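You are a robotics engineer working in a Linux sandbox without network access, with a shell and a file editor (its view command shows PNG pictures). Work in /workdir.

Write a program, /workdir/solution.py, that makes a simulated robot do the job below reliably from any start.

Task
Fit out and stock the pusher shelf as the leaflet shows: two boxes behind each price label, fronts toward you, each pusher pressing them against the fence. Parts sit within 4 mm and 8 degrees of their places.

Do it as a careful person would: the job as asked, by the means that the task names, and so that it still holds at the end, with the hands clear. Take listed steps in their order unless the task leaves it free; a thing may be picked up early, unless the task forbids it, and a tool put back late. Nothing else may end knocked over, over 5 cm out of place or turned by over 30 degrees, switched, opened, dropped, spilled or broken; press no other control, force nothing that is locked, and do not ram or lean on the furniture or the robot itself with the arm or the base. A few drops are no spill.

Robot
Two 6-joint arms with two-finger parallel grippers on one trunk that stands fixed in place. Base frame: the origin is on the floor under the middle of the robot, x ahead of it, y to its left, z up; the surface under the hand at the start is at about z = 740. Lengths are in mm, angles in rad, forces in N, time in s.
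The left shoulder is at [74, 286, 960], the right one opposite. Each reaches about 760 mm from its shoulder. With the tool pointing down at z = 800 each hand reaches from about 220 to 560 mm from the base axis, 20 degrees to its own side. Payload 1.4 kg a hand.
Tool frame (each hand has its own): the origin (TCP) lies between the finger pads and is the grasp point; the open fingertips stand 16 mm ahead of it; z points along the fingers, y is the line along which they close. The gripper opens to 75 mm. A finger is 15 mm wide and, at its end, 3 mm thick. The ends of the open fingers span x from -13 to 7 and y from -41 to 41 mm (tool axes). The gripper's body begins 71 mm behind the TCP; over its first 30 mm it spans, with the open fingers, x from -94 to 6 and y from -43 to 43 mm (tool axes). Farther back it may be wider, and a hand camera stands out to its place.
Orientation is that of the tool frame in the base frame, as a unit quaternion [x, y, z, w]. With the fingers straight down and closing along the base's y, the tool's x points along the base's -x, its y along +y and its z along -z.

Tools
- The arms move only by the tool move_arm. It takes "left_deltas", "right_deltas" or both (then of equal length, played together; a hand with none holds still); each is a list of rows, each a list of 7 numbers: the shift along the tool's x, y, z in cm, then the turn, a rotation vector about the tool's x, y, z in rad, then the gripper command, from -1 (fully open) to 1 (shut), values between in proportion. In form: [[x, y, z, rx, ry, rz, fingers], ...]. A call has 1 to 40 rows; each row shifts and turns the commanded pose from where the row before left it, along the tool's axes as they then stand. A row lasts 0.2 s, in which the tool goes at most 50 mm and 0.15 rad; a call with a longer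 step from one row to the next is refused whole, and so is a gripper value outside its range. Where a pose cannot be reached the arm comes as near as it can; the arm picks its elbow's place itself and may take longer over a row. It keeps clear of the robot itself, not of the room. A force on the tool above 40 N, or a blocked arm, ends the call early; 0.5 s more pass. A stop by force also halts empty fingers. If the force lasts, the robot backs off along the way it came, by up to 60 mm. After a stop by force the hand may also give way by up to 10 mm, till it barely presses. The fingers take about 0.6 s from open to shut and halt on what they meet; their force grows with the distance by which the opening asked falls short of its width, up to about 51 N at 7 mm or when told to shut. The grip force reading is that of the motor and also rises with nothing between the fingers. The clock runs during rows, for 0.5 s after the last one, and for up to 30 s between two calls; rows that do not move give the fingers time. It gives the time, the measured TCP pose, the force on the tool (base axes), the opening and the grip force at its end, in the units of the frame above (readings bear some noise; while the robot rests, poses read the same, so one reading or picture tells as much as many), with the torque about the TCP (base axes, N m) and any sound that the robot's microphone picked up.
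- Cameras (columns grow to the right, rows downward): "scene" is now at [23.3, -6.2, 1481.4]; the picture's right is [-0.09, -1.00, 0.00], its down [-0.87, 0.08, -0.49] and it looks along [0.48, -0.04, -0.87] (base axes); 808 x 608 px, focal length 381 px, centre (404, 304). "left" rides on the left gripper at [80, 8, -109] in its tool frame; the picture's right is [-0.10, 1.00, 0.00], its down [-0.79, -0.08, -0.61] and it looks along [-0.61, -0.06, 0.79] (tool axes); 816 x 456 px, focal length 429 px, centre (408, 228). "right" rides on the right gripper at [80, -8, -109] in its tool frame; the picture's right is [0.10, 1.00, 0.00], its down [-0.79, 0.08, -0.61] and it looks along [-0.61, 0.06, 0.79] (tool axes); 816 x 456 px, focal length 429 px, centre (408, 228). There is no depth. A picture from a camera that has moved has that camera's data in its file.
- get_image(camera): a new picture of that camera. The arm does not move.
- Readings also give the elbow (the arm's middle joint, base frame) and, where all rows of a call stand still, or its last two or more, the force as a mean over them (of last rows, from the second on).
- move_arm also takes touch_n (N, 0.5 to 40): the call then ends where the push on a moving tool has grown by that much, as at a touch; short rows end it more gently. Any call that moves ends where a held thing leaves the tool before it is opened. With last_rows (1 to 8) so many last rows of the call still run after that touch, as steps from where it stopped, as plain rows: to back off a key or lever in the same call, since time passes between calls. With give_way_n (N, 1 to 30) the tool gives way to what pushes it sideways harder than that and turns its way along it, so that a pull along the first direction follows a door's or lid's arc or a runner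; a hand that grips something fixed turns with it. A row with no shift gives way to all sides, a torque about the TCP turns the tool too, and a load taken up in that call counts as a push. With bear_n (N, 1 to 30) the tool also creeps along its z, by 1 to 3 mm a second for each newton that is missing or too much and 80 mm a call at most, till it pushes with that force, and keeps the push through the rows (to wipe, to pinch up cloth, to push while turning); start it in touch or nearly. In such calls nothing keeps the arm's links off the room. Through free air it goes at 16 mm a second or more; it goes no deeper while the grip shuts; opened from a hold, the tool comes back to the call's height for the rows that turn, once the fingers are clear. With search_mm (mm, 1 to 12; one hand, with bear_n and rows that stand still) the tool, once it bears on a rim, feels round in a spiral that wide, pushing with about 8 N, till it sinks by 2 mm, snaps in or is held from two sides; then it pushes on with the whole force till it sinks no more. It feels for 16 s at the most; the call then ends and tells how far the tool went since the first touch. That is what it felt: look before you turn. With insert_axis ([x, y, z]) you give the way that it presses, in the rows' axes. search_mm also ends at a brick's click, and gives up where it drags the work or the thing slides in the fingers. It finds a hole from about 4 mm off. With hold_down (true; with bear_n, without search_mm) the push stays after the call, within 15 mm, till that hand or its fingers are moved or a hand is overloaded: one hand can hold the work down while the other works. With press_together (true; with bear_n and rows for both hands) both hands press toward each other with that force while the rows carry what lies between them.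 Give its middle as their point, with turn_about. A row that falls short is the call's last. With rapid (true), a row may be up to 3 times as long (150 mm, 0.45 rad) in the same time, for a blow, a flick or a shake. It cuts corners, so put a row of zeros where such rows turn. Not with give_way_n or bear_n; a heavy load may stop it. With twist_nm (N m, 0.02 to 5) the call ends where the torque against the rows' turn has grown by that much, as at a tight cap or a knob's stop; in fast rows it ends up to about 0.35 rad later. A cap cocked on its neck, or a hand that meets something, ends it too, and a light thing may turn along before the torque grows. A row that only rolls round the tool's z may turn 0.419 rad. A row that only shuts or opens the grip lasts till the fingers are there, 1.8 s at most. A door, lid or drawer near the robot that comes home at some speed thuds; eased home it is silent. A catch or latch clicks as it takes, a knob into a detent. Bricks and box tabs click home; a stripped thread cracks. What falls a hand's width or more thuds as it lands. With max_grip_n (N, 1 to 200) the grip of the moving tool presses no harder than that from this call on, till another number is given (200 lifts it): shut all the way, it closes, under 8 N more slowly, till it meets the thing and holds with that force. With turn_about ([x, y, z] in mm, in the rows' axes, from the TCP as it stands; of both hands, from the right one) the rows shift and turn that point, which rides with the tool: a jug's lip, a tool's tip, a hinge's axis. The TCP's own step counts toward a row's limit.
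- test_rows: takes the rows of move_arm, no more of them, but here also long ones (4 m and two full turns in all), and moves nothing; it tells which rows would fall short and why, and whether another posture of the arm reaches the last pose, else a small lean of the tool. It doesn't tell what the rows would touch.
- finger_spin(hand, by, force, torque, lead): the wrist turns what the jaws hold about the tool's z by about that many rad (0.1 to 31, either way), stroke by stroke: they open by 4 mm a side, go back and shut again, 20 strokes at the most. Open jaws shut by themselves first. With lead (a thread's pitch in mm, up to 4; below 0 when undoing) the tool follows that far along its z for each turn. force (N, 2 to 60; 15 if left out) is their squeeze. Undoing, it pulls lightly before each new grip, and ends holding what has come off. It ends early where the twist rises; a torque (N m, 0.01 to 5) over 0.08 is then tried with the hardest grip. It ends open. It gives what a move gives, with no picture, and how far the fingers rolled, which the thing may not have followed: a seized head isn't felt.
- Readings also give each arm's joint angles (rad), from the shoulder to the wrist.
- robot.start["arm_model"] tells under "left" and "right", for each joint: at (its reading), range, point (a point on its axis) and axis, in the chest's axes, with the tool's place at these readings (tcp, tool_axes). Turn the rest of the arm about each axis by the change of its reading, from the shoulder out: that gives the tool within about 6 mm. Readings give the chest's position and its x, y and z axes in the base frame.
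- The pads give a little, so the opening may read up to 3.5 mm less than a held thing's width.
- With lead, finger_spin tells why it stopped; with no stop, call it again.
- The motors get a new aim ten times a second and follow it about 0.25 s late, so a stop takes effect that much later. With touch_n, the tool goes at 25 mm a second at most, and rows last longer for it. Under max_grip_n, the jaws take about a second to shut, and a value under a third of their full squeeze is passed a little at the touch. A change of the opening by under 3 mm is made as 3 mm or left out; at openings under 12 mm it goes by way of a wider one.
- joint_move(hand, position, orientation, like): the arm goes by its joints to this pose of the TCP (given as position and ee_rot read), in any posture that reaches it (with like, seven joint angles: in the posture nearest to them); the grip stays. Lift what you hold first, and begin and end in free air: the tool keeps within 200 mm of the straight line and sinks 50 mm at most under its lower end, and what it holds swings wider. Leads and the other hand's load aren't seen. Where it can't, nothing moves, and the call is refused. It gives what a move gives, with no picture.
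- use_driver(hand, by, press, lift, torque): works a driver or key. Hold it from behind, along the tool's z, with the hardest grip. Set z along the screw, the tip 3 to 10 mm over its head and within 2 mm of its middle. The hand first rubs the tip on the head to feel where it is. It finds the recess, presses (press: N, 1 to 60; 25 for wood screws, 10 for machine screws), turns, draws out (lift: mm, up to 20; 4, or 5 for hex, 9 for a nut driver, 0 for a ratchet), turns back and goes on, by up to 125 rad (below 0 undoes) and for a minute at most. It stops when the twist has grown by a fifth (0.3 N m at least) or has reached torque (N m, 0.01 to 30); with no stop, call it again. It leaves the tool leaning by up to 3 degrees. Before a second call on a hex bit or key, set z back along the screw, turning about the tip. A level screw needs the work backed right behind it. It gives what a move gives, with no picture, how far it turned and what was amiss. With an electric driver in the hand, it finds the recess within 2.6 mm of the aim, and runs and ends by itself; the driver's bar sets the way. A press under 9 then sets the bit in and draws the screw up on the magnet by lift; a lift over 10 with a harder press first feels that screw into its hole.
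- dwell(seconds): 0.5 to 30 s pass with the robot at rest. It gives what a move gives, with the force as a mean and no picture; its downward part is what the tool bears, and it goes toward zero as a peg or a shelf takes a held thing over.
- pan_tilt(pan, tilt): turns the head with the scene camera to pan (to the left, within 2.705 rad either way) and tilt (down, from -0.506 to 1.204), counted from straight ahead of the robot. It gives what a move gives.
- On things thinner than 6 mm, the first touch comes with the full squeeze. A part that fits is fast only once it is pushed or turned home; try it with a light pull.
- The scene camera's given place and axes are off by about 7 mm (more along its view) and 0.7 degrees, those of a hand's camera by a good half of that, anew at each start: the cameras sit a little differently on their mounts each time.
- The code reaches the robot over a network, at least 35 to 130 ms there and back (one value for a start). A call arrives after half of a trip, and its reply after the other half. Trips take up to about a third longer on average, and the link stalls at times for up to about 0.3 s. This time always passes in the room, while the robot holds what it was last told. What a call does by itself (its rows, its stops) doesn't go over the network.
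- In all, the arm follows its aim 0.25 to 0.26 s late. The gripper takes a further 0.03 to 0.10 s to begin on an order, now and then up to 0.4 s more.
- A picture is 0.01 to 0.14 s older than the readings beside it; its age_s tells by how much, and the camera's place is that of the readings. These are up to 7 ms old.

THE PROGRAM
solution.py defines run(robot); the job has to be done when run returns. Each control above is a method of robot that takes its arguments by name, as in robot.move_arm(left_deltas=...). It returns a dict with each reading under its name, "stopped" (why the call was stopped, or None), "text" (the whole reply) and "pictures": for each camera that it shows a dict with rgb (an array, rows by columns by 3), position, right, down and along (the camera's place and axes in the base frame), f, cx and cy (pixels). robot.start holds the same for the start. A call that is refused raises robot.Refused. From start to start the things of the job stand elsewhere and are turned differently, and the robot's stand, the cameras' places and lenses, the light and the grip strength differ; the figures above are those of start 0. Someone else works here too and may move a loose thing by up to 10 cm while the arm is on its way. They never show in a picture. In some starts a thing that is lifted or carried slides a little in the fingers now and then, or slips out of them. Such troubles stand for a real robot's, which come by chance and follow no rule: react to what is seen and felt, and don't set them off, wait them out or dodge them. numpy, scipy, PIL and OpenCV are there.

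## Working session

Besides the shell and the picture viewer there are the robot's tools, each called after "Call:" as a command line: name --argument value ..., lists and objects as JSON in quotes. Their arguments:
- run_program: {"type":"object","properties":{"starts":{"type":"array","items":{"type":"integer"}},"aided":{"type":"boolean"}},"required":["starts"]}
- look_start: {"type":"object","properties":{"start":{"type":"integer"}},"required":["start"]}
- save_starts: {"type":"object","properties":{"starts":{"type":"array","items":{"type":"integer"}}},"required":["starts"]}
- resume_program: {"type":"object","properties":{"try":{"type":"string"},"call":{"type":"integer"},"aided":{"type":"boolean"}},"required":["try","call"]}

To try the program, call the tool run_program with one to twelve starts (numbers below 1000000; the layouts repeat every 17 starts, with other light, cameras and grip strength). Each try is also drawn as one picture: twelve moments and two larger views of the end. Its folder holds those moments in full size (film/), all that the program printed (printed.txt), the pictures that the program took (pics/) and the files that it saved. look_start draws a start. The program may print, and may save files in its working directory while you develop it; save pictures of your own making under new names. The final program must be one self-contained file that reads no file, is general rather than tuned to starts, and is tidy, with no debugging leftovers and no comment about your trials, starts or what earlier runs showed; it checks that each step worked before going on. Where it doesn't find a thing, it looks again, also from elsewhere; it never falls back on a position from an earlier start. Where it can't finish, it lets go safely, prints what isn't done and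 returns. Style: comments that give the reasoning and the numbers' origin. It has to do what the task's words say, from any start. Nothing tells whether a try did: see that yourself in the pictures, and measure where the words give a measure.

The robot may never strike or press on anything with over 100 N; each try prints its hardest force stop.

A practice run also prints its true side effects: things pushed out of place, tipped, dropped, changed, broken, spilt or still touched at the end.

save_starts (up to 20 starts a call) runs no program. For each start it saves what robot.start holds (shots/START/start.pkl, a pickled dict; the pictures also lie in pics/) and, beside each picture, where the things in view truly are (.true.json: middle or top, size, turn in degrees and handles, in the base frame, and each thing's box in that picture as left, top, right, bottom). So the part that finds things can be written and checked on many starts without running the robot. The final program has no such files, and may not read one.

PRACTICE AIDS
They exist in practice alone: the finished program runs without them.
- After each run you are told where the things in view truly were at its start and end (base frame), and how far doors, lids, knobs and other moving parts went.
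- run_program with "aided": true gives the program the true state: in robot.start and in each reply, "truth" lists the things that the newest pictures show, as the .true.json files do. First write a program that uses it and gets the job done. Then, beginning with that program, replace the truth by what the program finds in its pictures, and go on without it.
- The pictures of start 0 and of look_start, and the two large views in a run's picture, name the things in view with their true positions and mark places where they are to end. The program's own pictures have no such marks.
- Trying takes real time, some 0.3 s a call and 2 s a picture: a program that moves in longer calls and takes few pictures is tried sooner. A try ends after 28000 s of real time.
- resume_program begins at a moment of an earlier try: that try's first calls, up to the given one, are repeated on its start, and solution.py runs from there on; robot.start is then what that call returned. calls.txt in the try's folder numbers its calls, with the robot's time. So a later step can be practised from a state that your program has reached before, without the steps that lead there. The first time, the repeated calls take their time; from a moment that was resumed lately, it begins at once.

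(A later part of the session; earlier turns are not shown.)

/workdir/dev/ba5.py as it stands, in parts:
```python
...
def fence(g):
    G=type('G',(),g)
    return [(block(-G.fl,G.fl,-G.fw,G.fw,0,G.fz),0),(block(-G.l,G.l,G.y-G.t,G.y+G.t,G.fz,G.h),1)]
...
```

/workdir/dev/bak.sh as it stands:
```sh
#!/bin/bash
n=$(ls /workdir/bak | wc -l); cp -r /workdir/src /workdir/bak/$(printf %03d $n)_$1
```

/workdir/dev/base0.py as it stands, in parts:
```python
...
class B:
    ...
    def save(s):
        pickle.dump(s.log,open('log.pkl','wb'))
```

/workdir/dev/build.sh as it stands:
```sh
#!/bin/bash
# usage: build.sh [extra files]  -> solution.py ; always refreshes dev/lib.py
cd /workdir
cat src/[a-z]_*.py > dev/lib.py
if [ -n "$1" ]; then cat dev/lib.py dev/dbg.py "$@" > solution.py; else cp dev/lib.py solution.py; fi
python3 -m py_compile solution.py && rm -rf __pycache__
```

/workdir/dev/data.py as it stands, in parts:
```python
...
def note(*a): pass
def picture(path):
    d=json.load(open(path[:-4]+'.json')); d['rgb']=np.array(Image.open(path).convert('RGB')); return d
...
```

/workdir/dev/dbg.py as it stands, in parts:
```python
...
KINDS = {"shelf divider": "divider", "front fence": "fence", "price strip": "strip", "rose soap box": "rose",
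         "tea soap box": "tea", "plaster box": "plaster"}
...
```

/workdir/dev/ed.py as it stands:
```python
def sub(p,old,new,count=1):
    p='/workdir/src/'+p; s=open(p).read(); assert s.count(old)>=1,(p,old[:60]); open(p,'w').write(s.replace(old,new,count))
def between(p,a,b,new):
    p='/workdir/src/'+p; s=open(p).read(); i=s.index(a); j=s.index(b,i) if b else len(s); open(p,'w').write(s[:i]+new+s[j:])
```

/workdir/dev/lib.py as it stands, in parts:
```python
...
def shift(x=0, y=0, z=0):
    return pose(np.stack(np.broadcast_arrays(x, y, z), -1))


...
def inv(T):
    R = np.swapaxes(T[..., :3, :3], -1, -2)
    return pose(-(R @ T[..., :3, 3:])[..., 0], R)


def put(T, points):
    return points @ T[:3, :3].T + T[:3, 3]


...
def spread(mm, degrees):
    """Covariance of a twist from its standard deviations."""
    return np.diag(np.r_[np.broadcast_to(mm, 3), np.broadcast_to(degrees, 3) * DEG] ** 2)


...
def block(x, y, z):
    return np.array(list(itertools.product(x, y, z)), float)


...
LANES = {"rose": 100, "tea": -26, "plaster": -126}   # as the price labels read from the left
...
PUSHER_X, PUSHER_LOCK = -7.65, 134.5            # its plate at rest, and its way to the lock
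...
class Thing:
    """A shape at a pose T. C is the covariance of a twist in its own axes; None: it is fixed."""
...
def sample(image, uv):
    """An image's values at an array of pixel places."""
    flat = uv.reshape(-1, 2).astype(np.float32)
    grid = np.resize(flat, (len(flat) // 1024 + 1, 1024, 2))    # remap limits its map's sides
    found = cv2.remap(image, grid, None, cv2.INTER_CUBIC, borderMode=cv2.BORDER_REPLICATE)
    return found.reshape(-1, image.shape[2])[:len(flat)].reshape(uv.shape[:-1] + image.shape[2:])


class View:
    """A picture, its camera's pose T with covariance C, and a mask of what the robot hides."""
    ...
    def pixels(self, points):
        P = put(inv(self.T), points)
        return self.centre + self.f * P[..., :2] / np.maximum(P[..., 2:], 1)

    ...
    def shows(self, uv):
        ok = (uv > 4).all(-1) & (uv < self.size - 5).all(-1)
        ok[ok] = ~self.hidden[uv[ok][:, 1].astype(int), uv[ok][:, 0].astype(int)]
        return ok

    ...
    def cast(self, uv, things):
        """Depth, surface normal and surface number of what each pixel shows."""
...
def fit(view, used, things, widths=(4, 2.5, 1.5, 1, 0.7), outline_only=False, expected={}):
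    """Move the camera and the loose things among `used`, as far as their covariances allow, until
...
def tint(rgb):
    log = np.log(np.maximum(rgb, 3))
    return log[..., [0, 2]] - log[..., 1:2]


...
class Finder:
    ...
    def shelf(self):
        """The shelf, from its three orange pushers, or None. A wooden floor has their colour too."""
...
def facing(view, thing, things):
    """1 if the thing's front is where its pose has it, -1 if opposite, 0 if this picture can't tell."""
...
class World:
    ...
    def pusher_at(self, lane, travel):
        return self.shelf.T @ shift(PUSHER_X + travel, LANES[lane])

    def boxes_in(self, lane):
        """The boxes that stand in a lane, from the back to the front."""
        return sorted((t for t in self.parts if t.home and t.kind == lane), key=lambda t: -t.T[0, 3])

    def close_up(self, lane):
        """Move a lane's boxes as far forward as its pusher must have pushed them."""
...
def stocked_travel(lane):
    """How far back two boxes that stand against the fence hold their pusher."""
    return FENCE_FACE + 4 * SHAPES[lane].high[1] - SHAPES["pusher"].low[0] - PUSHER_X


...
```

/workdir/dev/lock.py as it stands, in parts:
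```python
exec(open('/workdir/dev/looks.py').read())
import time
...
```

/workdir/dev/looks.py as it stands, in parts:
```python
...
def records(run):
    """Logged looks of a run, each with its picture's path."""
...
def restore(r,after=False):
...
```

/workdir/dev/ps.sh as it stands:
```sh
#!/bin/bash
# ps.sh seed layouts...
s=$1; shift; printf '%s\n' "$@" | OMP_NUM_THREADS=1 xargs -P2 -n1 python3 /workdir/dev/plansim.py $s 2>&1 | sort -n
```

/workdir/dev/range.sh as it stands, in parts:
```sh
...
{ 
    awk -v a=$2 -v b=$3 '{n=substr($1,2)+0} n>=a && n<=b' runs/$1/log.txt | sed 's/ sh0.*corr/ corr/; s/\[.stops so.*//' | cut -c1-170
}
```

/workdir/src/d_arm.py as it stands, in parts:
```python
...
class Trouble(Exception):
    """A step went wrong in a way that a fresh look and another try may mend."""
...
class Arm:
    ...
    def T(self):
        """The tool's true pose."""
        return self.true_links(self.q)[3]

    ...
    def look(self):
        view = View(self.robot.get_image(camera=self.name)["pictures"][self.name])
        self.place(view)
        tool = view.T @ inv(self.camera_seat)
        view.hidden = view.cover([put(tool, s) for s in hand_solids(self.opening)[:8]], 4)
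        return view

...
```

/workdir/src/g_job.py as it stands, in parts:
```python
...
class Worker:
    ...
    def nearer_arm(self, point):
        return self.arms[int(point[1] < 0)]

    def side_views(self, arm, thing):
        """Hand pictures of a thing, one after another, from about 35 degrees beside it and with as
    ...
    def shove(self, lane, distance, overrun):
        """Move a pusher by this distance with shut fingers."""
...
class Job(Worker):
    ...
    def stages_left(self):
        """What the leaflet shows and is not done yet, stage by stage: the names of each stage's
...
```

```bash
cd /workdir && cat > dev/relneg.py <<'E'
exec(open('/workdir/dev/looks.py').read())
rows=[]
for run in sys.argv[2:]:
    old=None
    for r in records(run):
        if sum(b[0] in LANES and bool(b[2]) for b in r['before'])<6: continue
        if old is None: old={b[2]:T for b,T in zip(r['before'],r['after']) if b[2]}
        if r['reach']!=25 or r['wanted'] or r['held'] or not r['truth']: continue
        for lane in LANES:
            rep,arm,w,_=restore(r,after=True); back,front=w.boxes_in(lane); p=w.pushers[lane]
            xs=sorted((inv(r['frame']@w.shelf.T)@np.r_[u['centre'],1])[0] for u in r['truth'] if KINDS.get(u['name'])==lane)
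            if len(xs)<2: continue
            v=arm.look(); cam=r['T']; res=[]
            for rel in (0,1):
                back.T,front.T=old[back.home],old[front.home]; p.T=w.pusher_at(lane,stocked_travel(lane) if rel else PUSHER_LOCK)
                if rel: w.close_up(lane)
                v.T,v.C=cam,spread(.5,.1); p.C=None
                for t in (back,front): t.C=spread((2,1,1),(1,.3,.5))
                m,c=fit(v,[back,front,p],w.things,(2,1.2,.7)); res+= [m[0],c[0],m@c/max(c.sum(),1)]
                if not rel:
                    P=put(p.T,block((-2,0,2),np.linspace(-17,17,9),[93.7])); v.T=cam; uv=v.pixels(P)
                    seen=v.shows(uv)&(v.cast(uv,w.things)[0]>put(inv(cam),P)[:,2]-2)
                    col=[seen.sum(),((tint(sample(v.image,uv))@[1,-1]>0.8)&seen).sum()/max(seen.sum(),1)]
            off=xs[1]-(inv(w.shelf.T)@back.T)[0,3]
            rows.append((off,*res,*col,list(LANES).index(lane)))
np.save(sys.argv[1],np.array(rows))
E
export OMP_NUM_THREADS=1; (python3 dev/relneg.py /tmp/r1.npy runs/023_start{59,61,62,65,67} &  python3 dev/relneg.py /tmp/r2.npy runs/023_start{68,69,71,73} runs/022_start*; wait) 2>&1 | tail; python3 - <<'E'
import numpy as np
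np.set_printoptions(precision=2,suppress=True,linewidth=200)
A=np.vstack([np.load('/tmp/r1.npy'),np.load('/tmp/r2.npy')])
for name,m in(('released',A[:,0]<4.5),('locked',A[:,0]>8)):
    k=m&(np.minimum(A[:,2],A[:,5])>30); print(name,k.sum(),m.sum(),'back',np.percentile(A[k,4]-A[k,1],[0,2,5,10,50,90,95,98,100]),'all',np.percentile(A[k,6]-A[k,3],[0,2,5,10,50,90,95,98,100]))
    k=m&(A[:,7]>10); print('  colour',k.sum(),np.percentile(A[k,8],[0,2,5,10,50,90,95,98,100]))
E
```

```text
released 104 116 back [0.01 0.09 0.14 0.17 0.35 0.5  0.55 0.58 0.62] all [-0.01  0.06  0.1   0.12  0.23  0.34  0.41  0.49  0.54]
  colour 81 [0. 0. 0. 0. 0. 0. 0. 0. 0.]
locked 49 52 back [-0.42 -0.41 -0.39 -0.34 -0.22 -0.05 -0.01  0.11  0.14] all [-0.41 -0.4  -0.4  -0.35 -0.12  0.07  0.1   0.12  0.22]
  colour 45 [0.15 0.31 0.6  0.67 1.   1.   1.   1.   1.  ]
```

```bash
cd /workdir && python3 - <<'E'
exec(open('dev/ed.py').read())
between('g_job.py','''        """Pull a pusher off its lock, and see''','    def stages_left(','''        """Pull a pusher off its lock, and see that it has pressed the boxes against the fence.
        Print on the lids passes for edges, so the back box has to match better there than where it was."""
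        world = self.world
        back, _, _ = moving = [*world.boxes_in(lane), world.pushers[lane]]
        stayed = [Thing(t.kind, t.T, spread(1, 0.5)) for t in moving]
        others = [t for t in world.things if t not in moving]
        self.shove(lane, -18, -20)
        world.close_up(lane)
        for view in self.side_views(self.nearer_arm(back.T[:3, 3]), back):
            (match, count), rival = view.found[back], fit(view, stayed, others + stayed, (2, 1.2, 0.7))[0][0]
            note("released", match, count, rival)
            if count > 30 and match > max(rival + 0.1, 0.42):
                return
        for thing, old in zip(moving, stayed):
            thing.T = old.T
        raise Trouble("the boxes have not moved up to the fence")

''')
E
dev/build.sh dev/log.py
cat > /tmp/ft.py <<'E'
exec(open('/workdir/dev/data.py').read())
D=pickle.load(open('/workdir/dev/faces.pkl','rb')); rng=np.random.default_rng(0); import collections
C=collections.Counter()
for d in D:
    v=View(picture(d['path'])); v.T=d['T']; v.hidden=np.unpackbits(d['hidden']).reshape(v.hidden.shape)>0
    ts=[Thing(k,T) for k,T in d['things']]; t=ts[d['k']]; T0=t.T
    for j in range(2):
        t.T=T0@shift(*(rng.uniform(-4,4,2)*(j>0)),0)
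        C[t.kind,j,int(facing(v,t,ts)*d['sign'])]+=1
print(sorted(C.items()))
E
OMP_NUM_THREADS=1 python3 /tmp/ft.py; grep -B12 -A12 "left the tool" runs/023_start71/log.txt | cut -c1-400 | sed 's/ sh0.*corr/ corr/; s/np.float64//g' | grep -v RESTING | cut -c1-170; grep -B14 -A6 "slide.*" runs/023_start62/log.txt | grep -A22 "STEP front plaster" | sed 's/ sh0.*corr/ corr/; s/np.float64//g' | grep -v RESTING | cut -c1-170 | head -50
```

```text
[(('plaster', 0, 0), 2), (('plaster', 0, 1), 89), (('plaster', 1, -1), 6), (('plaster', 1, 0), 23), (('plaster', 1, 1), 62), (('rose', 0, 1), 111), (('rose', 1, 1), 111), (('tea', 0, 1), 344), (('tea', 1, 1), 344)]
[463 706]    slide [ 0.03 -0.04 -0.02] 0.06 0.82
[463 706]   look l corr [-0.1  -0.03 -0.09  0.04 -0.03  0.04] true-est [ 0.1 -1.5  2.2] dyaw 0.0 tilt 8 (est 8) w=41.8
[463 706] down [-1.11  1.48 -1.78 -1.11  1.54 -1.26]
[467 712]   look l corr [-0.19 -0.17  0.14  0.01 -0.01 -0.01] true-est [ 1.2 -0.4 -0.7] dyaw 0.1 tilt 0 (est 1) w=49.8
[467 712] placed ((0.6156276003459822), np.int64(113)) [-0.26 12.58  0.7   1.11  0.07 -0.15]
[470 718] survey: pushers [(134.5), (134.5), (134.5)] missing []
[470 718] STEP front plaster box
[470 718] leg left plaster [411.7 422.2 740.    0.    0.  -76. ] [  0.   0.  74. 180.   0.  -0.] 0 relay [ 303.5   16.5  740.     0.     0.  -157.5]
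[474 728]   look l pl0.73/128 corr [ 0.23  0.25 -0.03 -0.06  0.08  0.02] true-est [ 0.9 -1.5 -0. ] dyaw 0.2 tilt 0 (est 0) w=65.8
[477 730]   look l pl0.72/175 corr [ 0.25  0.19  0.38 -0.06  0.1   0.01] true-est [ 0.6 -1.2 -0. ] dyaw 0.2 tilt 0 (est 0) w=65.8
[482 736]    at grip [ 0.96 -0.34 -1.1  -0.01  0.02 -0.26] 0.63
[485 740]    bias opening 38.9
[489 748]    SAID stopped in row 7 (left hand): the held thing left the tool; the commanded pose is now the measured one ['stopped in row 7 (left hand): the held thing le
[490 749]    SAID stopped in row 1 (left hand): the held thing left the tool; the commanded pose is now the measured one ['stopped in row 1 (left hand): the held thing le
[496 756] survey: pushers [(134.5), (134.5), (134.5)] missing []
[499 762]   look l corr [ 0.15 -0.09 -0.75 -0.1   0.04 -0.17] true-est [ 0.2 -1.5  0. ] dyaw -0.5 tilt 0 (est 0) w=20.1
[499 762] STEP front plaster box
[499 762] leg right plaster [ 325.4   13.   740.     0.     0.  -152.7] [  0.   0.  74. 180.   0.  -0.] 0 goal [ 459.3 -177.3  762.    -0.    -0.   -90.2]
[505 775]   look r corr [ 0.1   0.1   0.23 -0.14 -0.02 -0.19] true-est [ 1.  -0.9  0. ] dyaw -0.6 tilt 0 (est 0) w=66.0
[508 778]   look r corr [ 0.39  0.3  -0.61 -0.06  0.14 -0.04] true-est [-0.7 -0.6  0. ] dyaw -0.5 tilt 0 (est 0) w=66.0
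[514 784]    at grip [-1.07  0.35 -2.46 -0.05 -0.1   0.08] 0.42
[517 788]    bias opening 38.9
[586 893] STEP front plaster box
[586 893] leg left plaster [536.8 454.1 740.    0.    0.  -63.2] [  0.   0.  74. 180.  30. 180.] 0 goal [525.  -77.9 764.8   8.   -0.  -90.2]
[591 904]   look l corr [-0.01 -0.02 -0.35 -0.05 -0.03 -0.07] true-est [ 0.2 -1.   0. ] dyaw 0.2 tilt 0 (est 0) w=65.8
[594 906]   look l corr [-0.06  0.17  0.41  0.01 -0.04 -0.03] true-est [-1.3 -1.1  0. ] dyaw 0.1 tilt 0 (est 0) w=65.8
[600 913]    at grip [-0.28 -0.19 -0.91 -0.06  0.16 -0.1 ] 0.52
[603 916]    bias opening 38.9
[609 928]    slide [-2.23  0.27  8.11] 10.36 0.74
[609 928]   look l di0.75/24 fe0.30/24 corr [0. 0. 0. 0. 0. 0.] true-est [-6.3 -4.7  0.4] dyaw -0.3 tilt 10 (est 11) w=38.9
[613 931]    slide [-2.9   0.91 11.72] 4.37 0.67
[613 931]   look l pu0.59/17 di0.76/61 fe0.38/52 st0.74/32 corr [-0.06  0.34  0.1  -0.06  0.01  0.05] true-est [-4.8 -1.8 -0.4] dyaw 0.3 tilt 8 (est 9) w=38.9
[616 934]    slide [-2.91  0.43 11.23] 0.79 0.68
[616 934]   look l di0.76/45 corr [0. 0. 0. 0. 0. 0.] true-est [-4.2 -1.7  0.1] dyaw 0.4 tilt 7 (est 7) w=38.9
[621 939]    slide [-1.26  3.15 16.47] 8.0 0.46
[621 939]   look l te0.72/48 corr [0. 0. 0. 0. 0. 0.] true-est [-2.3 -1.2  2.2] dyaw -0.9 tilt 17 (est 12) w=38.9
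[630 950]    slide [-2.97  1.09 11.77] 8.01 0.7
[630 950]   look l corr [-0.79 -0.19 -0.06  0.02  0.01 -0.09] true-est [-4.5 -3.2 -0.6] dyaw -0.3 tilt 9 (est 11) w=38.9
[639 966] survey: pushers [(134.5), (134.5), (134.5)] missing []
[642 970]   look l ro0.71/36 te0.53/99 pl0.65/64 pl0.65/111 corr [-0.07 -0.77 -0.84  0.03  0.13  0.  ] true-est [ 1.8 -1.6  0. ] dyaw 0.8 tilt 0 (est 0) w=47.8
[642 970] STEP front plaster box
[642 970] leg left plaster [527.6 468.4 740.    0.    0.  -63. ] [-12.   0.  74. 180.  30. 180.] 0 goal [525.  -77.9 764.8   8.   -0.  -90.2]
[647 981]   look l corr [ 0.55 -0.58  0.3  -0.02 -0.01  0.09] true-est [ 2.5 -0.3  0. ] dyaw 0.7 tilt 0 (est 0) w=65.9
[651 984]   look l corr [ 0.16  0.04 -0.58 -0.05  0.13  0.08] true-est [-1.8 -1.7  0. ] dyaw 0.7 tilt 0 (est 0) w=65.9
[658 991]    at grip [-2.18  0.2  -2.03 -0.02  0.02  0.3 ] 0.46
[661 995]    bias opening 38.9
[669 1007]    slide [-0.84 -0.3   2.75] 3.39 0.83
[669 1007]   look l corr [ 0.27 -0.31  0.21  0.05  0.04  0.03] true-est [-4.9 -3.2  0.2] dyaw -0.2 tilt 9 (est 9) w=38.9
[673 1011]    slide [-0.86 -0.25  2.77] 0.07 0.77
[673 1011]   look l corr [ 0.24  0.21  0.29 -0.01  0.04  0.01] true-est [-5.5 -1.9  0.4] dyaw -0.2 tilt 8 (est 8) w=38.9
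[678 1017]    slide [-0.93 -0.07  2.8 ] 0.29 0.76
[678 1017]   look l pu0.63/32 di0.76/66 st0.90/20 te0.72/59 corr [-0.22  0.11 -0.06  0.02 -0.05  0.05] true-est [-4.6 -0.6  1.3] dyaw -0.0 tilt 16 (est 15) w=38.9
[678 1017] peck -8 0 [-8.88  7.05 43.27 -7.13  6.91 58.18]
[683 1022]    slide [-0.86 -0.18  2.87] 0.22 0.74
[683 1022]   look l pu0.70/56 di0.76/68 fe0.38/41 st0.79/75 te0.38/55 corr [-0.2   0.02  0.03  0.   -0.04  0.01] true-est [-4.  -1.7  1.1] dyaw -0.1 tilt 9 (est 8) w=38.9
[683 1022] levelled [ 2.37  8.12 40.48  2.37  8.4  41.38]
[690 1030]    slide [ 0.24 -1.17  2.78] 1.43 0.24
[690 1030]   look l pu0.64/44 di0.47/79 di0.72/78 te0.68/93 corr [-0.18 -0.28  0.3  -0.04  0.04  0.  ] true-est [-4.6 -2.8  0.4] dyaw 0.1 tilt 1 (est 1) w=38.9
```

```bash
cd /workdir && dev/bak.sh r024 && dev/build.sh dev/log.py && (cd /workdir && OMP_NUM_THREADS=1 timeout 300 dev/ps.sh 1 7 16 | tail -8)
```

```text
7 (506, 0) 23 34 diRs0t10> stRs0t0> teLs0t30 plLs0t0> plRs0t10 roLs0t10 teLs0t-30sl20> teRs0t40c8.8 plLs0t20W> plRs0t-20c3.0 roLs0t-10c5.5 [84 18] [92 24] [64 18]
16 (506, 0) 22 33 diRs0t10> teLs0t30 plLs0t10> plRs0t10 roLs0t10 teLs0t10sl30> teRs0t40c8.8 plLs0t30> plRs0t-20c3.0 roLs0t-10c1.6 [65 28] [92 23] [63 18]
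```

Call:
run_program --starts '[76,77,78,79,80,81,82,83,84,85,86,87]' --aided true

```text
start 76: the program ran to its end; ended at 1138 s after 777 calls; force stops 0; side effects: none; picture: runs/024_start76/film.png
truly, at the start (base frame, mm): shelf divider middle [410.0, -288.0, 773.0], turned -76.0 degrees; shelf divider middle [415.0, -355.0, 773.0], turned -83.0 degrees; shelf divider middle [385.0, -421.0, 773.0], turned -95.0 degrees; shelf divider middle [524.0, -506.0, 773.0], turned -95.0 degrees; front fence middle [311.0, -70.0, 763.0], turned -95.0 degrees; rose soap box middle [269.0, 175.0, 781.0], turned 18.0 degrees; rose soap box middle [439.0, 220.0, 781.0], turned -82.0 degrees; tea soap box middle [370.0, 235.0, 781.0], turned -88.0 degrees; tea soap box middle [552.0, 225.0, 781.0], turned 29.0 degrees; plaster box middle [297.0, 292.0, 785.0], turned -67.0 degrees; plaster box middle [531.0, 331.0, 785.0], turned 66.0 degrees; price strip middle [263.0, -75.0, 755.0], turned -92.0 degrees; right pusher middle [406.0, -176.0, 788.0], slid to -0.0 (shut 0.0, open 135.0); left pusher middle [406.0, 50.0, 788.0], slid to -0.0 (shut 0.0, open 135.0); middle pusher middle [406.0, -76.0, 788.0], slid to -0.0 (shut 0.0, open 135.0)
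truly, at the end (base frame, mm): shelf divider middle [480.0, -213.0, 783.0], turned -90.0 degrees; shelf divider middle [480.0, -13.0, 783.0], turned -90.0 degrees; shelf divider middle [480.0, -139.0, 783.0], turned -90.0 degrees; shelf divider middle [480.0, 113.0, 783.0], turned -90.0 degrees; front fence middle [386.0, -51.0, 773.0], turned -90.0 degrees; rose soap box middle [410.0, 49.0, 803.0], turned -90.0 degrees; rose soap box middle [452.0, 49.0, 803.0], turned -90.0 degrees; tea soap box middle [451.0, -74.0, 803.0], turned -90.0 degrees; tea soap box middle [409.0, -76.0, 803.0], turned -90.0 degrees; plaster box middle [448.0, -175.0, 807.0], turned -90.0 degrees; plaster box middle [408.0, -177.0, 807.0], turned -90.0 degrees; price strip middle [365.0, -50.0, 765.0], turned -90.0 degrees
truly, parts that move: right pusher slides from 0 (shut) to 135 (open) mm: -0 at the start, -0 to 135 on the way, 72.4 at the end; left pusher slides from 0 (shut) to 135 (open) mm: -0 at the start, -0 to 135 on the way, 76.5 at the end; middle pusher slides from 0 (shut) to 135 (open) mm: -0 at the start, -0 to 134.9 on the way, 76.5 at the end
The shelf is fitted out and stocked.
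real 1576 cpu 239 calls 777

start 77: the program ran to its end; ended at 1276 s after 812 calls; force stops 0; side effects: none; picture: runs/024_start77/film.png
truly, at the start (base frame, mm): shelf divider middle [435.0, -228.0, 773.0], turned -98.0 degrees; shelf divider middle [441.0, -289.0, 773.0], turned -91.0 degrees; shelf divider middle [342.0, -354.0, 773.0], turned -99.0 degrees; shelf divider middle [450.0, -465.0, 773.0], turned -122.0 degrees; front fence middle [316.0, -29.0, 763.0], turned -90.0 degrees; rose soap box middle [271.0, 301.0, 781.0], turned -94.0 degrees; rose soap box middle [443.0, 293.0, 781.0], turned 120.0 degrees; tea soap box middle [346.0, 292.0, 781.0], turned 94.0 degrees; tea soap box middle [600.0, 311.0, 781.0], turned -75.0 degrees; plaster box middle [290.0, 445.0, 785.0], turned -90.0 degrees; plaster box middle [571.0, 448.0, 785.0], turned -55.0 degrees; price strip middle [239.0, -61.0, 755.0], turned 86.0 degrees; left pusher middle [406.0, 100.0, 788.0], slid to -0.0 (shut 0.0, open 135.0); middle pusher middle [406.0, -26.0, 788.0], slid to -0.0 (shut 0.0, open 135.0); right pusher middle [406.0, -126.0, 788.0], slid to -0.0 (shut 0.0, open 135.0)
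truly, at the end (base frame, mm): shelf divider middle [480.0, -163.0, 783.0], turned -90.0 degrees; shelf divider middle [480.0, -89.0, 783.0], turned -90.0 degrees; shelf divider middle [480.0, 163.0, 783.0], turned 90.0 degrees; shelf divider middle [480.0, 37.0, 783.0], turned -90.0 degrees; front fence middle [386.0, -1.0, 773.0], turned -90.0 degrees; rose soap box middle [409.0, 102.0, 803.0], turned -90.0 degrees; rose soap box middle [452.0, 99.0, 803.0], turned -90.0 degrees; tea soap box middle [409.0, -26.0, 803.0], turned -90.0 degrees; tea soap box middle [452.0, -25.0, 803.0], turned -90.0 degrees; plaster box middle [448.0, -129.0, 807.0], turned -90.0 degrees; plaster box middle [408.0, -124.0, 807.0], turned -90.0 degrees; price strip middle [365.0, 0.0, 765.0], turned -90.0 degrees
truly, parts that move: left pusher slides from 0 (shut) to 135 (open) mm: -0 at the start, -0 to 135 on the way, 76.5 at the end; middle pusher slides from 0 (shut) to 135 (open) mm: -0 at the start, -0 to 135 on the way, 76.5 at the end; right pusher slides from 0 (shut) to 135 (open) mm: -0 at the start, -0 to 135 on the way, 72.4 at the end
The shelf is fitted out and stocked.
real 1788 cpu 301 calls 812

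start 78: the program ran to its end; ended at 2331 s after 1414 calls; force stops 0; side effects: none; picture: runs/024_start78/film.png
truly, at the start (base frame, mm): shelf divider middle [469.0, -314.0, 773.0], turned -94.0 degrees; shelf divider middle [527.0, -397.0, 773.0], turned -72.0 degrees; shelf divider middle [494.0, -476.0, 773.0], turned -88.0 degrees; shelf divider middle [559.0, -563.0, 773.0], turned -70.0 degrees; front fence middle [406.0, -99.0, 763.0], turned -82.0 degrees; rose soap box middle [378.0, 149.0, 781.0], turned -106.0 degrees; rose soap box middle [552.0, 197.0, 781.0], turned -80.0 degrees; tea soap box middle [469.0, 182.0, 781.0], turned -94.0 degrees; tea soap box middle [651.0, 233.0, 781.0], turned 94.0 degrees; plaster box middle [469.0, 351.0, 785.0], turned 169.0 degrees; plaster box middle [562.0, 340.0, 785.0], turned -98.0 degrees; price strip middle [325.0, -217.0, 755.0], turned 88.0 degrees; middle pusher middle [506.0, -126.0, 788.0], slid to -0.0 (shut 0.0, open 135.0); right pusher middle [506.0, -226.0, 788.0], slid to -0.0 (shut 0.0, open 135.0); left pusher middle [506.0, 0.0, 788.0], slid to -0.0 (shut 0.0, open 135.0)
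truly, at the end (base frame, mm): shelf divider middle [580.0, -189.0, 783.0], turned -90.0 degrees; shelf divider middle [580.0, -263.0, 783.0], turned -90.0 degrees; shelf divider middle [580.0, -63.0, 783.0], turned -90.0 degrees; shelf divider middle [580.0, 63.0, 783.0], turned -90.0 degrees; front fence middle [487.0, -101.0, 773.0], turned -90.0 degrees; rose soap box middle [512.0, 0.0, 803.0], turned -90.0 degrees; rose soap box middle [598.0, -1.0, 803.0], turned -90.0 degrees; tea soap box middle [516.0, -126.0, 803.0], turned -90.0 degrees; tea soap box middle [322.0, -13.0, 761.0], turned 137.0 degrees; plaster box middle [511.0, -224.0, 807.0], turned -92.0 degrees; plaster box middle [567.0, -224.0, 807.0], turned -90.0 degrees; price strip middle [465.0, -100.0, 765.0], turned -90.0 degrees
truly, parts that move: middle pusher slides from 0 (shut) to 135 (open) mm: -0 at the start, -0 to 135 on the way, 134.5 at the end; right pusher slides from 0 (shut) to 135 (open) mm: -0 at the start, -0 to 135 on the way, 134.5 at the end; left pusher slides from 0 (shut) to 135 (open) mm: -0 at the start, -0 to 134.9 on the way, 134.6 at the end
front tea box: the tea has slipped out of the fingers
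back tea box: the tea has slipped out of the fingers
back tea box: the tea is not where it was
back tea box: the tea is not where it was
back tea box: the tea is not where it was
back tea box: the tea is not where it was
back tea box: the tea is not where it was
back tea box: the tea is not where it was
back tea box: the tea is not where it was
back tea box: the tea is not where it was
back tea box: the tea is not where it was
back tea box: the tea is not where it was
Not done: back tea box, release the rose pusher, release the tea pusher, release the plaster pusher
real 2257 cpu 490 calls 1414

start 79: the program ran to its end; ended at 1800 s after 1141 calls; force stops 0; side effects: none; picture: runs/024_start79/film.png
truly, at the start (base frame, mm): shelf divider middle [460.0, -208.0, 773.0], turned -92.0 degrees; shelf divider middle [495.0, -247.0, 773.0], turned -93.0 degrees; shelf divider middle [451.0, -305.0, 773.0], turned -102.0 degrees; shelf divider middle [505.0, -381.0, 773.0], turned -99.0 degrees; front fence middle [407.0, 22.0, 763.0], turned -85.0 degrees; rose soap box middle [364.0, 312.0, 781.0], turned -105.0 degrees; rose soap box middle [548.0, 319.0, 781.0], turned -96.0 degrees; tea soap box middle [455.0, 322.0, 781.0], turned -75.0 degrees; tea soap box middle [668.0, 318.0, 781.0], turned -13.0 degrees; plaster box middle [365.0, 475.0, 785.0], turned -60.0 degrees; plaster box middle [534.0, 455.0, 785.0], turned -63.0 degrees; price strip middle [332.0, 39.0, 755.0], turned -91.0 degrees; left pusher middle [506.0, 150.0, 788.0], slid to -0.0 (shut 0.0, open 135.0); right pusher middle [506.0, -76.0, 788.0], slid to -0.0 (shut 0.0, open 135.0); middle pusher middle [506.0, 24.0, 788.0], slid to -0.0 (shut 0.0, open 135.0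)
truly, at the end (base frame, mm): shelf divider middle [580.0, -113.0, 783.0], turned -90.0 degrees; shelf divider middle [580.0, 87.0, 783.0], turned 90.0 degrees; shelf divider middle [580.0, 213.0, 783.0], turned 90.0 degrees; shelf divider middle [580.0, -39.0, 783.0], turned -90.0 degrees; front fence middle [486.0, 50.0, 773.0], turned -90.0 degrees; rose soap box middle [552.0, 149.0, 803.0], turned -90.0 degrees; rose soap box middle [509.0, 152.0, 803.0], turned -90.0 degrees; tea soap box middle [509.0, 24.0, 803.0], turned -90.0 degrees; tea soap box middle [551.0, 24.0, 803.0], turned -90.0 degrees; plaster box middle [508.0, -74.0, 807.0], turned -90.0 degrees; plaster box middle [548.0, -73.0, 807.0], turned -90.0 degrees; price strip middle [465.0, 49.0, 765.0], turned -90.0 degrees
truly, parts that move: left pusher slides from 0 (shut) to 135 (open) mm: -0 at the start, -0 to 135 on the way, 76.5 at the end; right pusher slides from 0 (shut) to 135 (open) mm: -0 at the start, -0 to 134.9 on the way, 72.4 at the end; middle pusher slides from 0 (shut) to 135 (open) mm: -0 at the start, -0 to 135 on the way, 76.5 at the end
front plaster box: the plaster has swung round in the fingers
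front plaster box: the plaster has swung round in the fingers
front plaster box: the plaster has swung round in the fingers
release the rose pusher: the boxes have not moved up to the fence
The shelf is fitted out and stocked.
real 2128 cpu 444 calls 1141

start 80: the program ran to its end; ended at 1193 s after 795 calls; force stops 0; side effects: none; picture: runs/024_start80/film.png
truly, at the start (base frame, mm): shelf divider middle [379.0, -240.0, 773.0], turned -78.0 degrees; shelf divider middle [392.0, -305.0, 773.0], turned -83.0 degrees; shelf divider middle [460.0, -363.0, 773.0], turned -88.0 degrees; shelf divider middle [344.0, -434.0, 773.0], turned -76.0 degrees; front fence middle [319.0, 3.0, 763.0], turned -90.0 degrees; rose soap box middle [262.0, 284.0, 781.0], turned -72.0 degrees; rose soap box middle [444.0, 269.0, 781.0], turned -84.0 degrees; tea soap box middle [368.0, 297.0, 781.0], turned -97.0 degrees; tea soap box middle [560.0, 371.0, 781.0], turned 115.0 degrees; plaster box middle [295.0, 451.0, 785.0], turned -110.0 degrees; plaster box middle [394.0, 449.0, 785.0], turned 26.0 degrees; price strip middle [260.0, 17.0, 755.0], turned 79.0 degrees; right pusher middle [406.0, -126.0, 788.0], slid to -0.0 (shut 0.0, open 135.0); middle pusher middle [406.0, -26.0, 788.0], slid to -0.0 (shut 0.0, open 135.0); left pusher middle [406.0, 100.0, 788.0], slid to -0.0 (shut 0.0, open 135.0)
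truly, at the end (base frame, mm): shelf divider middle [480.0, -163.0, 783.0], turned -90.0 degrees; shelf divider middle [479.0, -89.0, 783.0], turned -90.0 degrees; shelf divider middle [481.0, 37.0, 783.0], turned -90.0 degrees; shelf divider middle [480.0, 163.0, 783.0], turned 90.0 degrees; front fence middle [386.0, -1.0, 773.0], turned -90.0 degrees; rose soap box middle [452.0, 99.0, 803.0], turned -90.0 degrees; rose soap box middle [409.0, 101.0, 803.0], turned -90.0 degrees; tea soap box middle [451.0, -28.0, 803.0], turned -90.0 degrees; tea soap box middle [409.0, -25.0, 803.0], turned -90.0 degrees; plaster box middle [448.0, -125.0, 807.0], turned -90.0 degrees; plaster box middle [408.0, -129.0, 807.0], turned -90.0 degrees; price strip middle [365.0, 0.0, 765.0], turned -90.0 degrees
truly, parts that move: right pusher slides from 0 (shut) to 135 (open) mm: -0 at the start, -0 to 135 on the way, 72.4 at the end; middle pusher slides from 0 (shut) to 135 (open) mm: -0 at the start, -0 to 135 on the way, 76.5 at the end; left pusher slides from 0 (shut) to 135 (open) mm: -0 at the start, -0 to 135 on the way, 76.5 at the end
The shelf is fitted out and stocked.
real 1723 cpu 275 calls 795

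start 81: the program ran to its end; ended at 1107 s after 755 calls; force stops 0; side effects: none; picture: runs/024_start81/film.png
truly, at the start (base frame, mm): shelf divider middle [423.0, -276.0, 773.0], turned -84.0 degrees; shelf divider middle [413.0, -325.0, 773.0], turned -92.0 degrees; shelf divider middle [421.0, -410.0, 773.0], turned -105.0 degrees; shelf divider middle [252.0, -491.0, 773.0], turned -92.0 degrees; front fence middle [265.0, -46.0, 763.0], turned -88.0 degrees; rose soap box middle [252.0, 217.0, 781.0], turned -92.0 degrees; rose soap box middle [384.0, 210.0, 781.0], turned -91.0 degrees; tea soap box middle [323.0, 230.0, 781.0], turned -92.0 degrees; tea soap box middle [498.0, 257.0, 781.0], turned 2.0 degrees; plaster box middle [210.0, 339.0, 785.0], turned -85.0 degrees; plaster box middle [282.0, 387.0, 785.0], turned -115.0 degrees; price strip middle [222.0, -129.0, 755.0], turned -88.0 degrees; right pusher middle [356.0, -176.0, 788.0], slid to -0.0 (shut 0.0, open 135.0); left pusher middle [356.0, 50.0, 788.0], slid to -0.0 (shut 0.0, open 135.0); middle pusher middle [356.0, -76.0, 788.0], slid to -0.0 (shut 0.0, open 135.0); leaflet middle [688.0, -49.0, 873.0], turned -93.0 degrees
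truly, at the end (base frame, mm): shelf divider middle [430.0, -213.0, 783.0], turned -90.0 degrees; shelf divider middle [430.0, -13.0, 783.0], turned -90.0 degrees; shelf divider middle [430.0, 113.0, 783.0], turned -90.0 degrees; shelf divider middle [430.0, -139.0, 783.0], turned -90.0 degrees; front fence middle [336.0, -51.0, 773.0], turned -90.0 degrees; rose soap box middle [359.0, 50.0, 803.0], turned -90.0 degrees; rose soap box middle [401.0, 47.0, 803.0], turned -90.0 degrees; tea soap box middle [401.0, -78.0, 803.0], turned -90.0 degrees; tea soap box middle [359.0, -77.0, 803.0], turned -90.0 degrees; plaster box middle [398.0, -175.0, 807.0], turned -90.0 degrees; plaster box middle [358.0, -174.0, 807.0], turned -90.0 degrees; price strip middle [315.0, -50.0, 765.0], turned -90.0 degrees
truly, parts that move: right pusher slides from 0 (shut) to 135 (open) mm: -0 at the start, -0 to 135 on the way, 72.4 at the end; left pusher slides from 0 (shut) to 135 (open) mm: -0 at the start, -0 to 135 on the way, 76.5 at the end; middle pusher slides from 0 (shut) to 135 (open) mm: -0 at the start, -0 to 135 on the way, 76.5 at the end
The shelf is fitted out and stocked.
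real 1648 cpu 264 calls 755

start 82: the program ran to its end; ended at 1307 s after 898 calls; force stops 0; side effects: none; picture: runs/024_start82/film.png
truly, at the start (base frame, mm): shelf divider middle [436.0, -138.0, 773.0], turned -87.0 degrees; shelf divider middle [428.0, -197.0, 773.0], turned -76.0 degrees; shelf divider middle [395.0, -261.0, 773.0], turned -94.0 degrees; shelf divider middle [448.0, -340.0, 773.0], turned -114.0 degrees; front fence middle [367.0, 90.0, 763.0], turned -94.0 degrees; rose soap box middle [356.0, 361.0, 781.0], turned -95.0 degrees; rose soap box middle [497.0, 391.0, 781.0], turned -86.0 degrees; tea soap box middle [420.0, 367.0, 781.0], turned -90.0 degrees; tea soap box middle [663.0, 441.0, 781.0], turned 104.0 degrees; plaster box middle [420.0, 527.0, 785.0], turned 150.0 degrees; plaster box middle [519.0, 521.0, 785.0], turned -117.0 degrees; price strip middle [286.0, 44.0, 755.0], turned 91.0 degrees; right pusher middle [456.0, -26.0, 788.0], slid to -0.0 (shut 0.0, open 135.0); left pusher middle [456.0, 200.0, 788.0], slid to -0.0 (shut 0.0, open 135.0); middle pusher middle [456.0, 74.0, 788.0], slid to -0.0 (shut 0.0, open 135.0)
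truly, at the end (base frame, mm): shelf divider middle [530.0, 263.0, 783.0], turned -90.0 degrees; shelf divider middle [530.0, -63.0, 783.0], turned -90.0 degrees; shelf divider middle [530.0, 137.0, 783.0], turned 90.0 degrees; shelf divider middle [530.0, 11.0, 783.0], turned -90.0 degrees; front fence middle [436.0, 100.0, 773.0], turned 90.0 degrees; rose soap box middle [502.0, 199.0, 803.0], turned -90.0 degrees; rose soap box middle [460.0, 202.0, 803.0], turned -90.0 degrees; tea soap box middle [459.0, 75.0, 803.0], turned -90.0 degrees; tea soap box middle [501.0, 73.0, 803.0], turned -90.0 degrees; plaster box middle [458.0, -25.0, 807.0], turned -90.0 degrees; plaster box middle [498.0, -23.0, 807.0], turned -90.0 degrees; price strip middle [415.0, 99.0, 765.0], turned -90.0 degrees
truly, parts that move: right pusher slides from 0 (shut) to 135 (open) mm: -0 at the start, -0 to 135 on the way, 72.4 at the end; left pusher slides from 0 (shut) to 135 (open) mm: -0 at the start, -0 to 134.7 on the way, 76.5 at the end; middle pusher slides from 0 (shut) to 135 (open) mm: -0 at the start, -0 to 135 on the way, 76.5 at the end
The shelf is fitted out and stocked.
real 1790 cpu 292 calls 898

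start 83: the program ran to its end; ended at 1303 s after 868 calls; force stops 0; side effects: none; picture: runs/024_start83/film.png
truly, at the start (base frame, mm): shelf divider middle [444.0, -190.0, 773.0], turned -85.0 degrees; shelf divider middle [494.0, -260.0, 773.0], turned -94.0 degrees; shelf divider middle [338.0, -315.0, 773.0], turned -89.0 degrees; shelf divider middle [311.0, -392.0, 773.0], turned -99.0 degrees; front fence middle [313.0, 114.0, 763.0], turned -90.0 degrees; rose soap box middle [247.0, 232.0, 781.0], turned -92.0 degrees; rose soap box middle [472.0, 341.0, 781.0], turned -84.0 degrees; tea soap box middle [376.0, 320.0, 781.0], turned 103.0 degrees; tea soap box middle [558.0, 330.0, 781.0], turned -67.0 degrees; plaster box middle [322.0, 474.0, 785.0], turned 159.0 degrees; plaster box middle [483.0, 505.0, 785.0], turned -101.0 degrees; price strip middle [267.0, -121.0, 755.0], turned 87.0 degrees; right pusher middle [406.0, -76.0, 788.0], slid to -0.0 (shut 0.0, open 135.0); middle pusher middle [406.0, 24.0, 788.0], slid to -0.0 (shut 0.0, open 135.0); left pusher middle [406.0, 150.0, 788.0], slid to -0.0 (shut 0.0, open 135.0)
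truly, at the end (base frame, mm): shelf divider middle [480.0, -39.0, 783.0], turned -90.0 degrees; shelf divider middle [480.0, 87.0, 783.0], turned -90.0 degrees; shelf divider middle [480.0, 213.0, 783.0], turned 90.0 degrees; shelf divider middle [480.0, -113.0, 783.0], turned -90.0 degrees; front fence middle [386.0, 50.0, 773.0], turned -90.0 degrees; rose soap box middle [452.0, 147.0, 803.0], turned -90.0 degrees; rose soap box middle [410.0, 149.0, 803.0], turned -90.0 degrees; tea soap box middle [409.0, 21.0, 803.0], turned -90.0 degrees; tea soap box middle [451.0, 21.0, 803.0], turned -90.0 degrees; plaster box middle [408.0, -79.0, 807.0], turned -90.0 degrees; plaster box middle [448.0, -78.0, 807.0], turned -90.0 degrees; price strip middle [365.0, 50.0, 765.0], turned -90.0 degrees
truly, parts that move: right pusher slides from 0 (shut) to 135 (open) mm: -0 at the start, -0 to 135 on the way, 72.4 at the end; middle pusher slides from 0 (shut) to 135 (open) mm: -0 at the start, -0 to 135 on the way, 76.5 at the end; left pusher slides from 0 (shut) to 135 (open) mm: -0 at the start, -0 to 135 on the way, 76.5 at the end
price strip: the strip has slipped out of the fingers
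The shelf is fitted out and stocked.
real 1771 cpu 286 calls 868

start 84: the program ran to its end; ended at 1414 s after 918 calls; force stops 0; side effects: none; picture: runs/024_start84/film.png
truly, at the start (base frame, mm): shelf divider middle [576.0, -256.0, 773.0], turned -91.0 degrees; shelf divider middle [556.0, -300.0, 773.0], turned -90.0 degrees; shelf divider middle [523.0, -355.0, 773.0], turned -105.0 degrees; shelf divider middle [577.0, -470.0, 773.0], turned -98.0 degrees; front fence middle [422.0, 17.0, 763.0], turned -90.0 degrees; rose soap box middle [372.0, 252.0, 781.0], turned -86.0 degrees; rose soap box middle [540.0, 315.0, 781.0], turned -89.0 degrees; tea soap box middle [459.0, 282.0, 781.0], turned 66.0 degrees; tea soap box middle [715.0, 287.0, 781.0], turned 87.0 degrees; plaster box middle [460.0, 452.0, 785.0], turned -124.0 degrees; plaster box middle [619.0, 385.0, 785.0], turned -122.0 degrees; price strip middle [362.0, -164.0, 755.0], turned -80.0 degrees; right pusher middle [506.0, -126.0, 788.0], slid to -0.0 (shut 0.0, open 135.0); middle pusher middle [506.0, -26.0, 788.0], slid to -0.0 (shut 0.0, open 135.0); left pusher middle [506.0, 100.0, 788.0], slid to -0.0 (shut 0.0, open 135.0)
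truly, at the end (base frame, mm): shelf divider middle [580.0, -163.0, 783.0], turned -90.0 degrees; shelf divider middle [580.0, -89.0, 783.0], turned -90.0 degrees; shelf divider middle [580.0, 163.0, 783.0], turned 90.0 degrees; shelf divider middle [580.0, 37.0, 783.0], turned -90.0 degrees; front fence middle [486.0, -1.0, 773.0], turned -90.0 degrees; rose soap box middle [509.0, 101.0, 803.0], turned -90.0 degrees; rose soap box middle [551.0, 103.0, 803.0], turned -90.0 degrees; tea soap box middle [509.0, -23.0, 803.0], turned -90.0 degrees; tea soap box middle [551.0, -24.0, 803.0], turned -90.0 degrees; plaster box middle [508.0, -126.0, 807.0], turned -90.0 degrees; plaster box middle [548.0, -126.0, 807.0], turned -90.0 degrees; price strip middle [465.0, 0.0, 765.0], turned -90.0 degrees
truly, parts that move: right pusher slides from 0 (shut) to 135 (open) mm: -0 at the start, -0 to 134.8 on the way, 72.4 at the end; middle pusher slides from 0 (shut) to 135 (open) mm: -0 at the start, -0 to 134.9 on the way, 76.5 at the end; left pusher slides from 0 (shut) to 135 (open) mm: -0 at the start, -0 to 135 on the way, 76.5 at the end
back rose box: no clear way for the hand
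The shelf is fitted out and stocked.
real 1853 cpu 319 calls 918

start 85: the program ran to its end; ended at 1392 s after 932 calls; force stops 0; side effects: none; picture: runs/024_start85/film.png
truly, at the start (base frame, mm): shelf divider middle [461.0, -290.0, 773.0], turned -95.0 degrees; shelf divider middle [360.0, -353.0, 773.0], turned -80.0 degrees; shelf divider middle [430.0, -412.0, 773.0], turned -87.0 degrees; shelf divider middle [427.0, -508.0, 773.0], turned -80.0 degrees; front fence middle [381.0, -72.0, 763.0], turned -89.0 degrees; rose soap box middle [302.0, 168.0, 781.0], turned -88.0 degrees; rose soap box middle [491.0, 240.0, 781.0], turned -101.0 degrees; tea soap box middle [377.0, 250.0, 781.0], turned -82.0 degrees; tea soap box middle [641.0, 254.0, 781.0], turned 92.0 degrees; plaster box middle [431.0, 363.0, 785.0], turned -84.0 degrees; plaster box middle [555.0, 397.0, 785.0], turned -116.0 degrees; price strip middle [314.0, -143.0, 755.0], turned -95.0 degrees; left pusher middle [456.0, 50.0, 788.0], slid to -0.0 (shut 0.0, open 135.0); right pusher middle [456.0, -176.0, 788.0], slid to -0.0 (shut 0.0, open 135.0); middle pusher middle [456.0, -76.0, 788.0], slid to -0.0 (shut 0.0, open 135.0)
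truly, at the end (base frame, mm): shelf divider middle [530.0, -13.0, 783.0], turned -90.0 degrees; shelf divider middle [530.0, -213.0, 783.0], turned -90.0 degrees; shelf divider middle [530.0, -139.0, 783.0], turned -90.0 degrees; shelf divider middle [530.0, 113.0, 783.0], turned -90.0 degrees; front fence middle [436.0, -50.0, 773.0], turned -90.0 degrees; rose soap box middle [460.0, 50.0, 803.0], turned -90.0 degrees; rose soap box middle [502.0, 50.0, 803.0], turned -90.0 degrees; tea soap box middle [459.0, -77.0, 803.0], turned -90.0 degrees; tea soap box middle [501.0, -74.0, 803.0], turned -90.0 degrees; plaster box middle [458.0, -175.0, 807.0], turned -90.0 degrees; plaster box middle [498.0, -175.0, 807.0], turned -90.0 degrees; price strip middle [415.0, -50.0, 765.0], turned -90.0 degrees
truly, parts that move: left pusher slides from 0 (shut) to 135 (open) mm: -0 at the start, -0 to 135 on the way, 76.5 at the end; right pusher slides from 0 (shut) to 135 (open) mm: -0 at the start, -0 to 134.9 on the way, 72.4 at the end; middle pusher slides from 0 (shut) to 135 (open) mm: -0 at the start, -0 to 135 on the way, 76.5 at the end
fence: the fence did not go down
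price strip: the strip has slipped out of the fingers
front rose box: the rose has swung round in the fingers
The shelf is fitted out and stocked.
real 1884 cpu 330 calls 932

start 86: the program ran to its end; ended at 1275 s after 865 calls; force stops 0; side effects: none; picture: runs/024_start86/film.png
truly, at the start (base frame, mm): shelf divider middle [525.0, -135.0, 773.0], turned -105.0 degrees; shelf divider middle [586.0, -219.0, 773.0], turned -88.0 degrees; shelf divider middle [408.0, -242.0, 773.0], turned -68.0 degrees; shelf divider middle [585.0, -344.0, 773.0], turned -90.0 degrees; front fence middle [392.0, 151.0, 763.0], turned -87.0 degrees; rose soap box middle [369.0, 401.0, 781.0], turned -62.0 degrees; rose soap box middle [562.0, 401.0, 781.0], turned -89.0 degrees; tea soap box middle [470.0, 365.0, 781.0], turned -80.0 degrees; tea soap box middle [662.0, 416.0, 781.0], turned -60.0 degrees; plaster box middle [446.0, 546.0, 785.0], turned -114.0 degrees; plaster box middle [567.0, 565.0, 785.0], turned -87.0 degrees; price strip middle [334.0, 14.0, 755.0], turned 87.0 degrees; right pusher middle [506.0, -26.0, 788.0], slid to -0.0 (shut 0.0, open 135.0); middle pusher middle [506.0, 74.0, 788.0], slid to -0.0 (shut 0.0, open 135.0); left pusher middle [506.0, 200.0, 788.0], slid to -0.0 (shut 0.0, open 135.0)
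truly, at the end (base frame, mm): shelf divider middle [580.0, 263.0, 783.0], turned -90.0 degrees; shelf divider middle [580.0, -63.0, 783.0], turned -90.0 degrees; shelf divider middle [580.0, 137.0, 783.0], turned 90.0 degrees; shelf divider middle [580.0, 11.0, 783.0], turned -90.0 degrees; front fence middle [486.0, 100.0, 773.0], turned 90.0 degrees; rose soap box middle [509.0, 201.0, 803.0], turned -90.0 degrees; rose soap box middle [552.0, 197.0, 803.0], turned -90.0 degrees; tea soap box middle [509.0, 76.0, 803.0], turned -90.0 degrees; tea soap box middle [551.0, 73.0, 803.0], turned -90.0 degrees; plaster box middle [508.0, -25.0, 807.0], turned -90.0 degrees; plaster box middle [548.0, -23.0, 807.0], turned -90.0 degrees; price strip middle [465.0, 100.0, 765.0], turned -90.0 degrees
truly, parts that move: right pusher slides from 0 (shut) to 135 (open) mm: -0 at the start, -0 to 134.9 on the way, 72.4 at the end; middle pusher slides from 0 (shut) to 135 (open) mm: -0 at the start, -0 to 134.9 on the way, 76.5 at the end; left pusher slides from 0 (shut) to 135 (open) mm: -0 at the start, -0 to 135 on the way, 76.5 at the end
The shelf is fitted out and stocked.
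real 1786 cpu 291 calls 865

start 87: the program ran to its end; ended at 1113 s after 744 calls; force stops 0; side effects: none; picture: runs/024_start87/film.png
truly, at the start (base frame, mm): shelf divider middle [434.0, -164.0, 773.0], turned -87.0 degrees; shelf divider middle [300.0, -256.0, 773.0], turned -102.0 degrees; shelf divider middle [502.0, -287.0, 773.0], turned -92.0 degrees; shelf divider middle [508.0, -402.0, 773.0], turned -114.0 degrees; front fence middle [295.0, 124.0, 763.0], turned -87.0 degrees; rose soap box middle [269.0, 379.0, 781.0], turned -89.0 degrees; rose soap box middle [441.0, 330.0, 781.0], turned -83.0 degrees; tea soap box middle [359.0, 316.0, 781.0], turned -88.0 degrees; tea soap box middle [553.0, 352.0, 781.0], turned -92.0 degrees; plaster box middle [362.0, 482.0, 785.0], turned -91.0 degrees; plaster box middle [485.0, 474.0, 785.0], turned -94.0 degrees; price strip middle [235.0, -26.0, 755.0], turned -89.0 degrees; left pusher middle [406.0, 150.0, 788.0], slid to -0.0 (shut 0.0, open 135.0); right pusher middle [406.0, -76.0, 788.0], slid to -0.0 (shut 0.0, open 135.0); middle pusher middle [406.0, 24.0, 788.0], slid to -0.0 (shut 0.0, open 135.0)
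truly, at the end (base frame, mm): shelf divider middle [480.0, 213.0, 783.0], turned -90.0 degrees; shelf divider middle [480.0, -113.0, 783.0], turned -90.0 degrees; shelf divider middle [480.0, -39.0, 783.0], turned -90.0 degrees; shelf divider middle [480.0, 87.0, 783.0], turned -90.0 degrees; front fence middle [386.0, 49.0, 773.0], turned -90.0 degrees; rose soap box middle [452.0, 149.0, 803.0], turned -90.0 degrees; rose soap box middle [409.0, 150.0, 803.0], turned -90.0 degrees; tea soap box middle [409.0, 26.0, 803.0], turned -90.0 degrees; tea soap box middle [451.0, 26.0, 803.0], turned -90.0 degrees; plaster box middle [448.0, -76.0, 807.0], turned -90.0 degrees; plaster box middle [408.0, -73.0, 807.0], turned -90.0 degrees; price strip middle [365.0, 50.0, 765.0], turned -90.0 degrees
truly, parts that move: left pusher slides from 0 (shut) to 135 (open) mm: -0 at the start, -0 to 135 on the way, 76.5 at the end; right pusher slides from 0 (shut) to 135 (open) mm: -0 at the start, -0 to 135 on the way, 72.4 at the end; middle pusher slides from 0 (shut) to 135 (open) mm: -0 at the start, -0 to 135 on the way, 76.5 at the end
The shelf is fitted out and stocked.
real 1521 cpu 228 calls 744
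```

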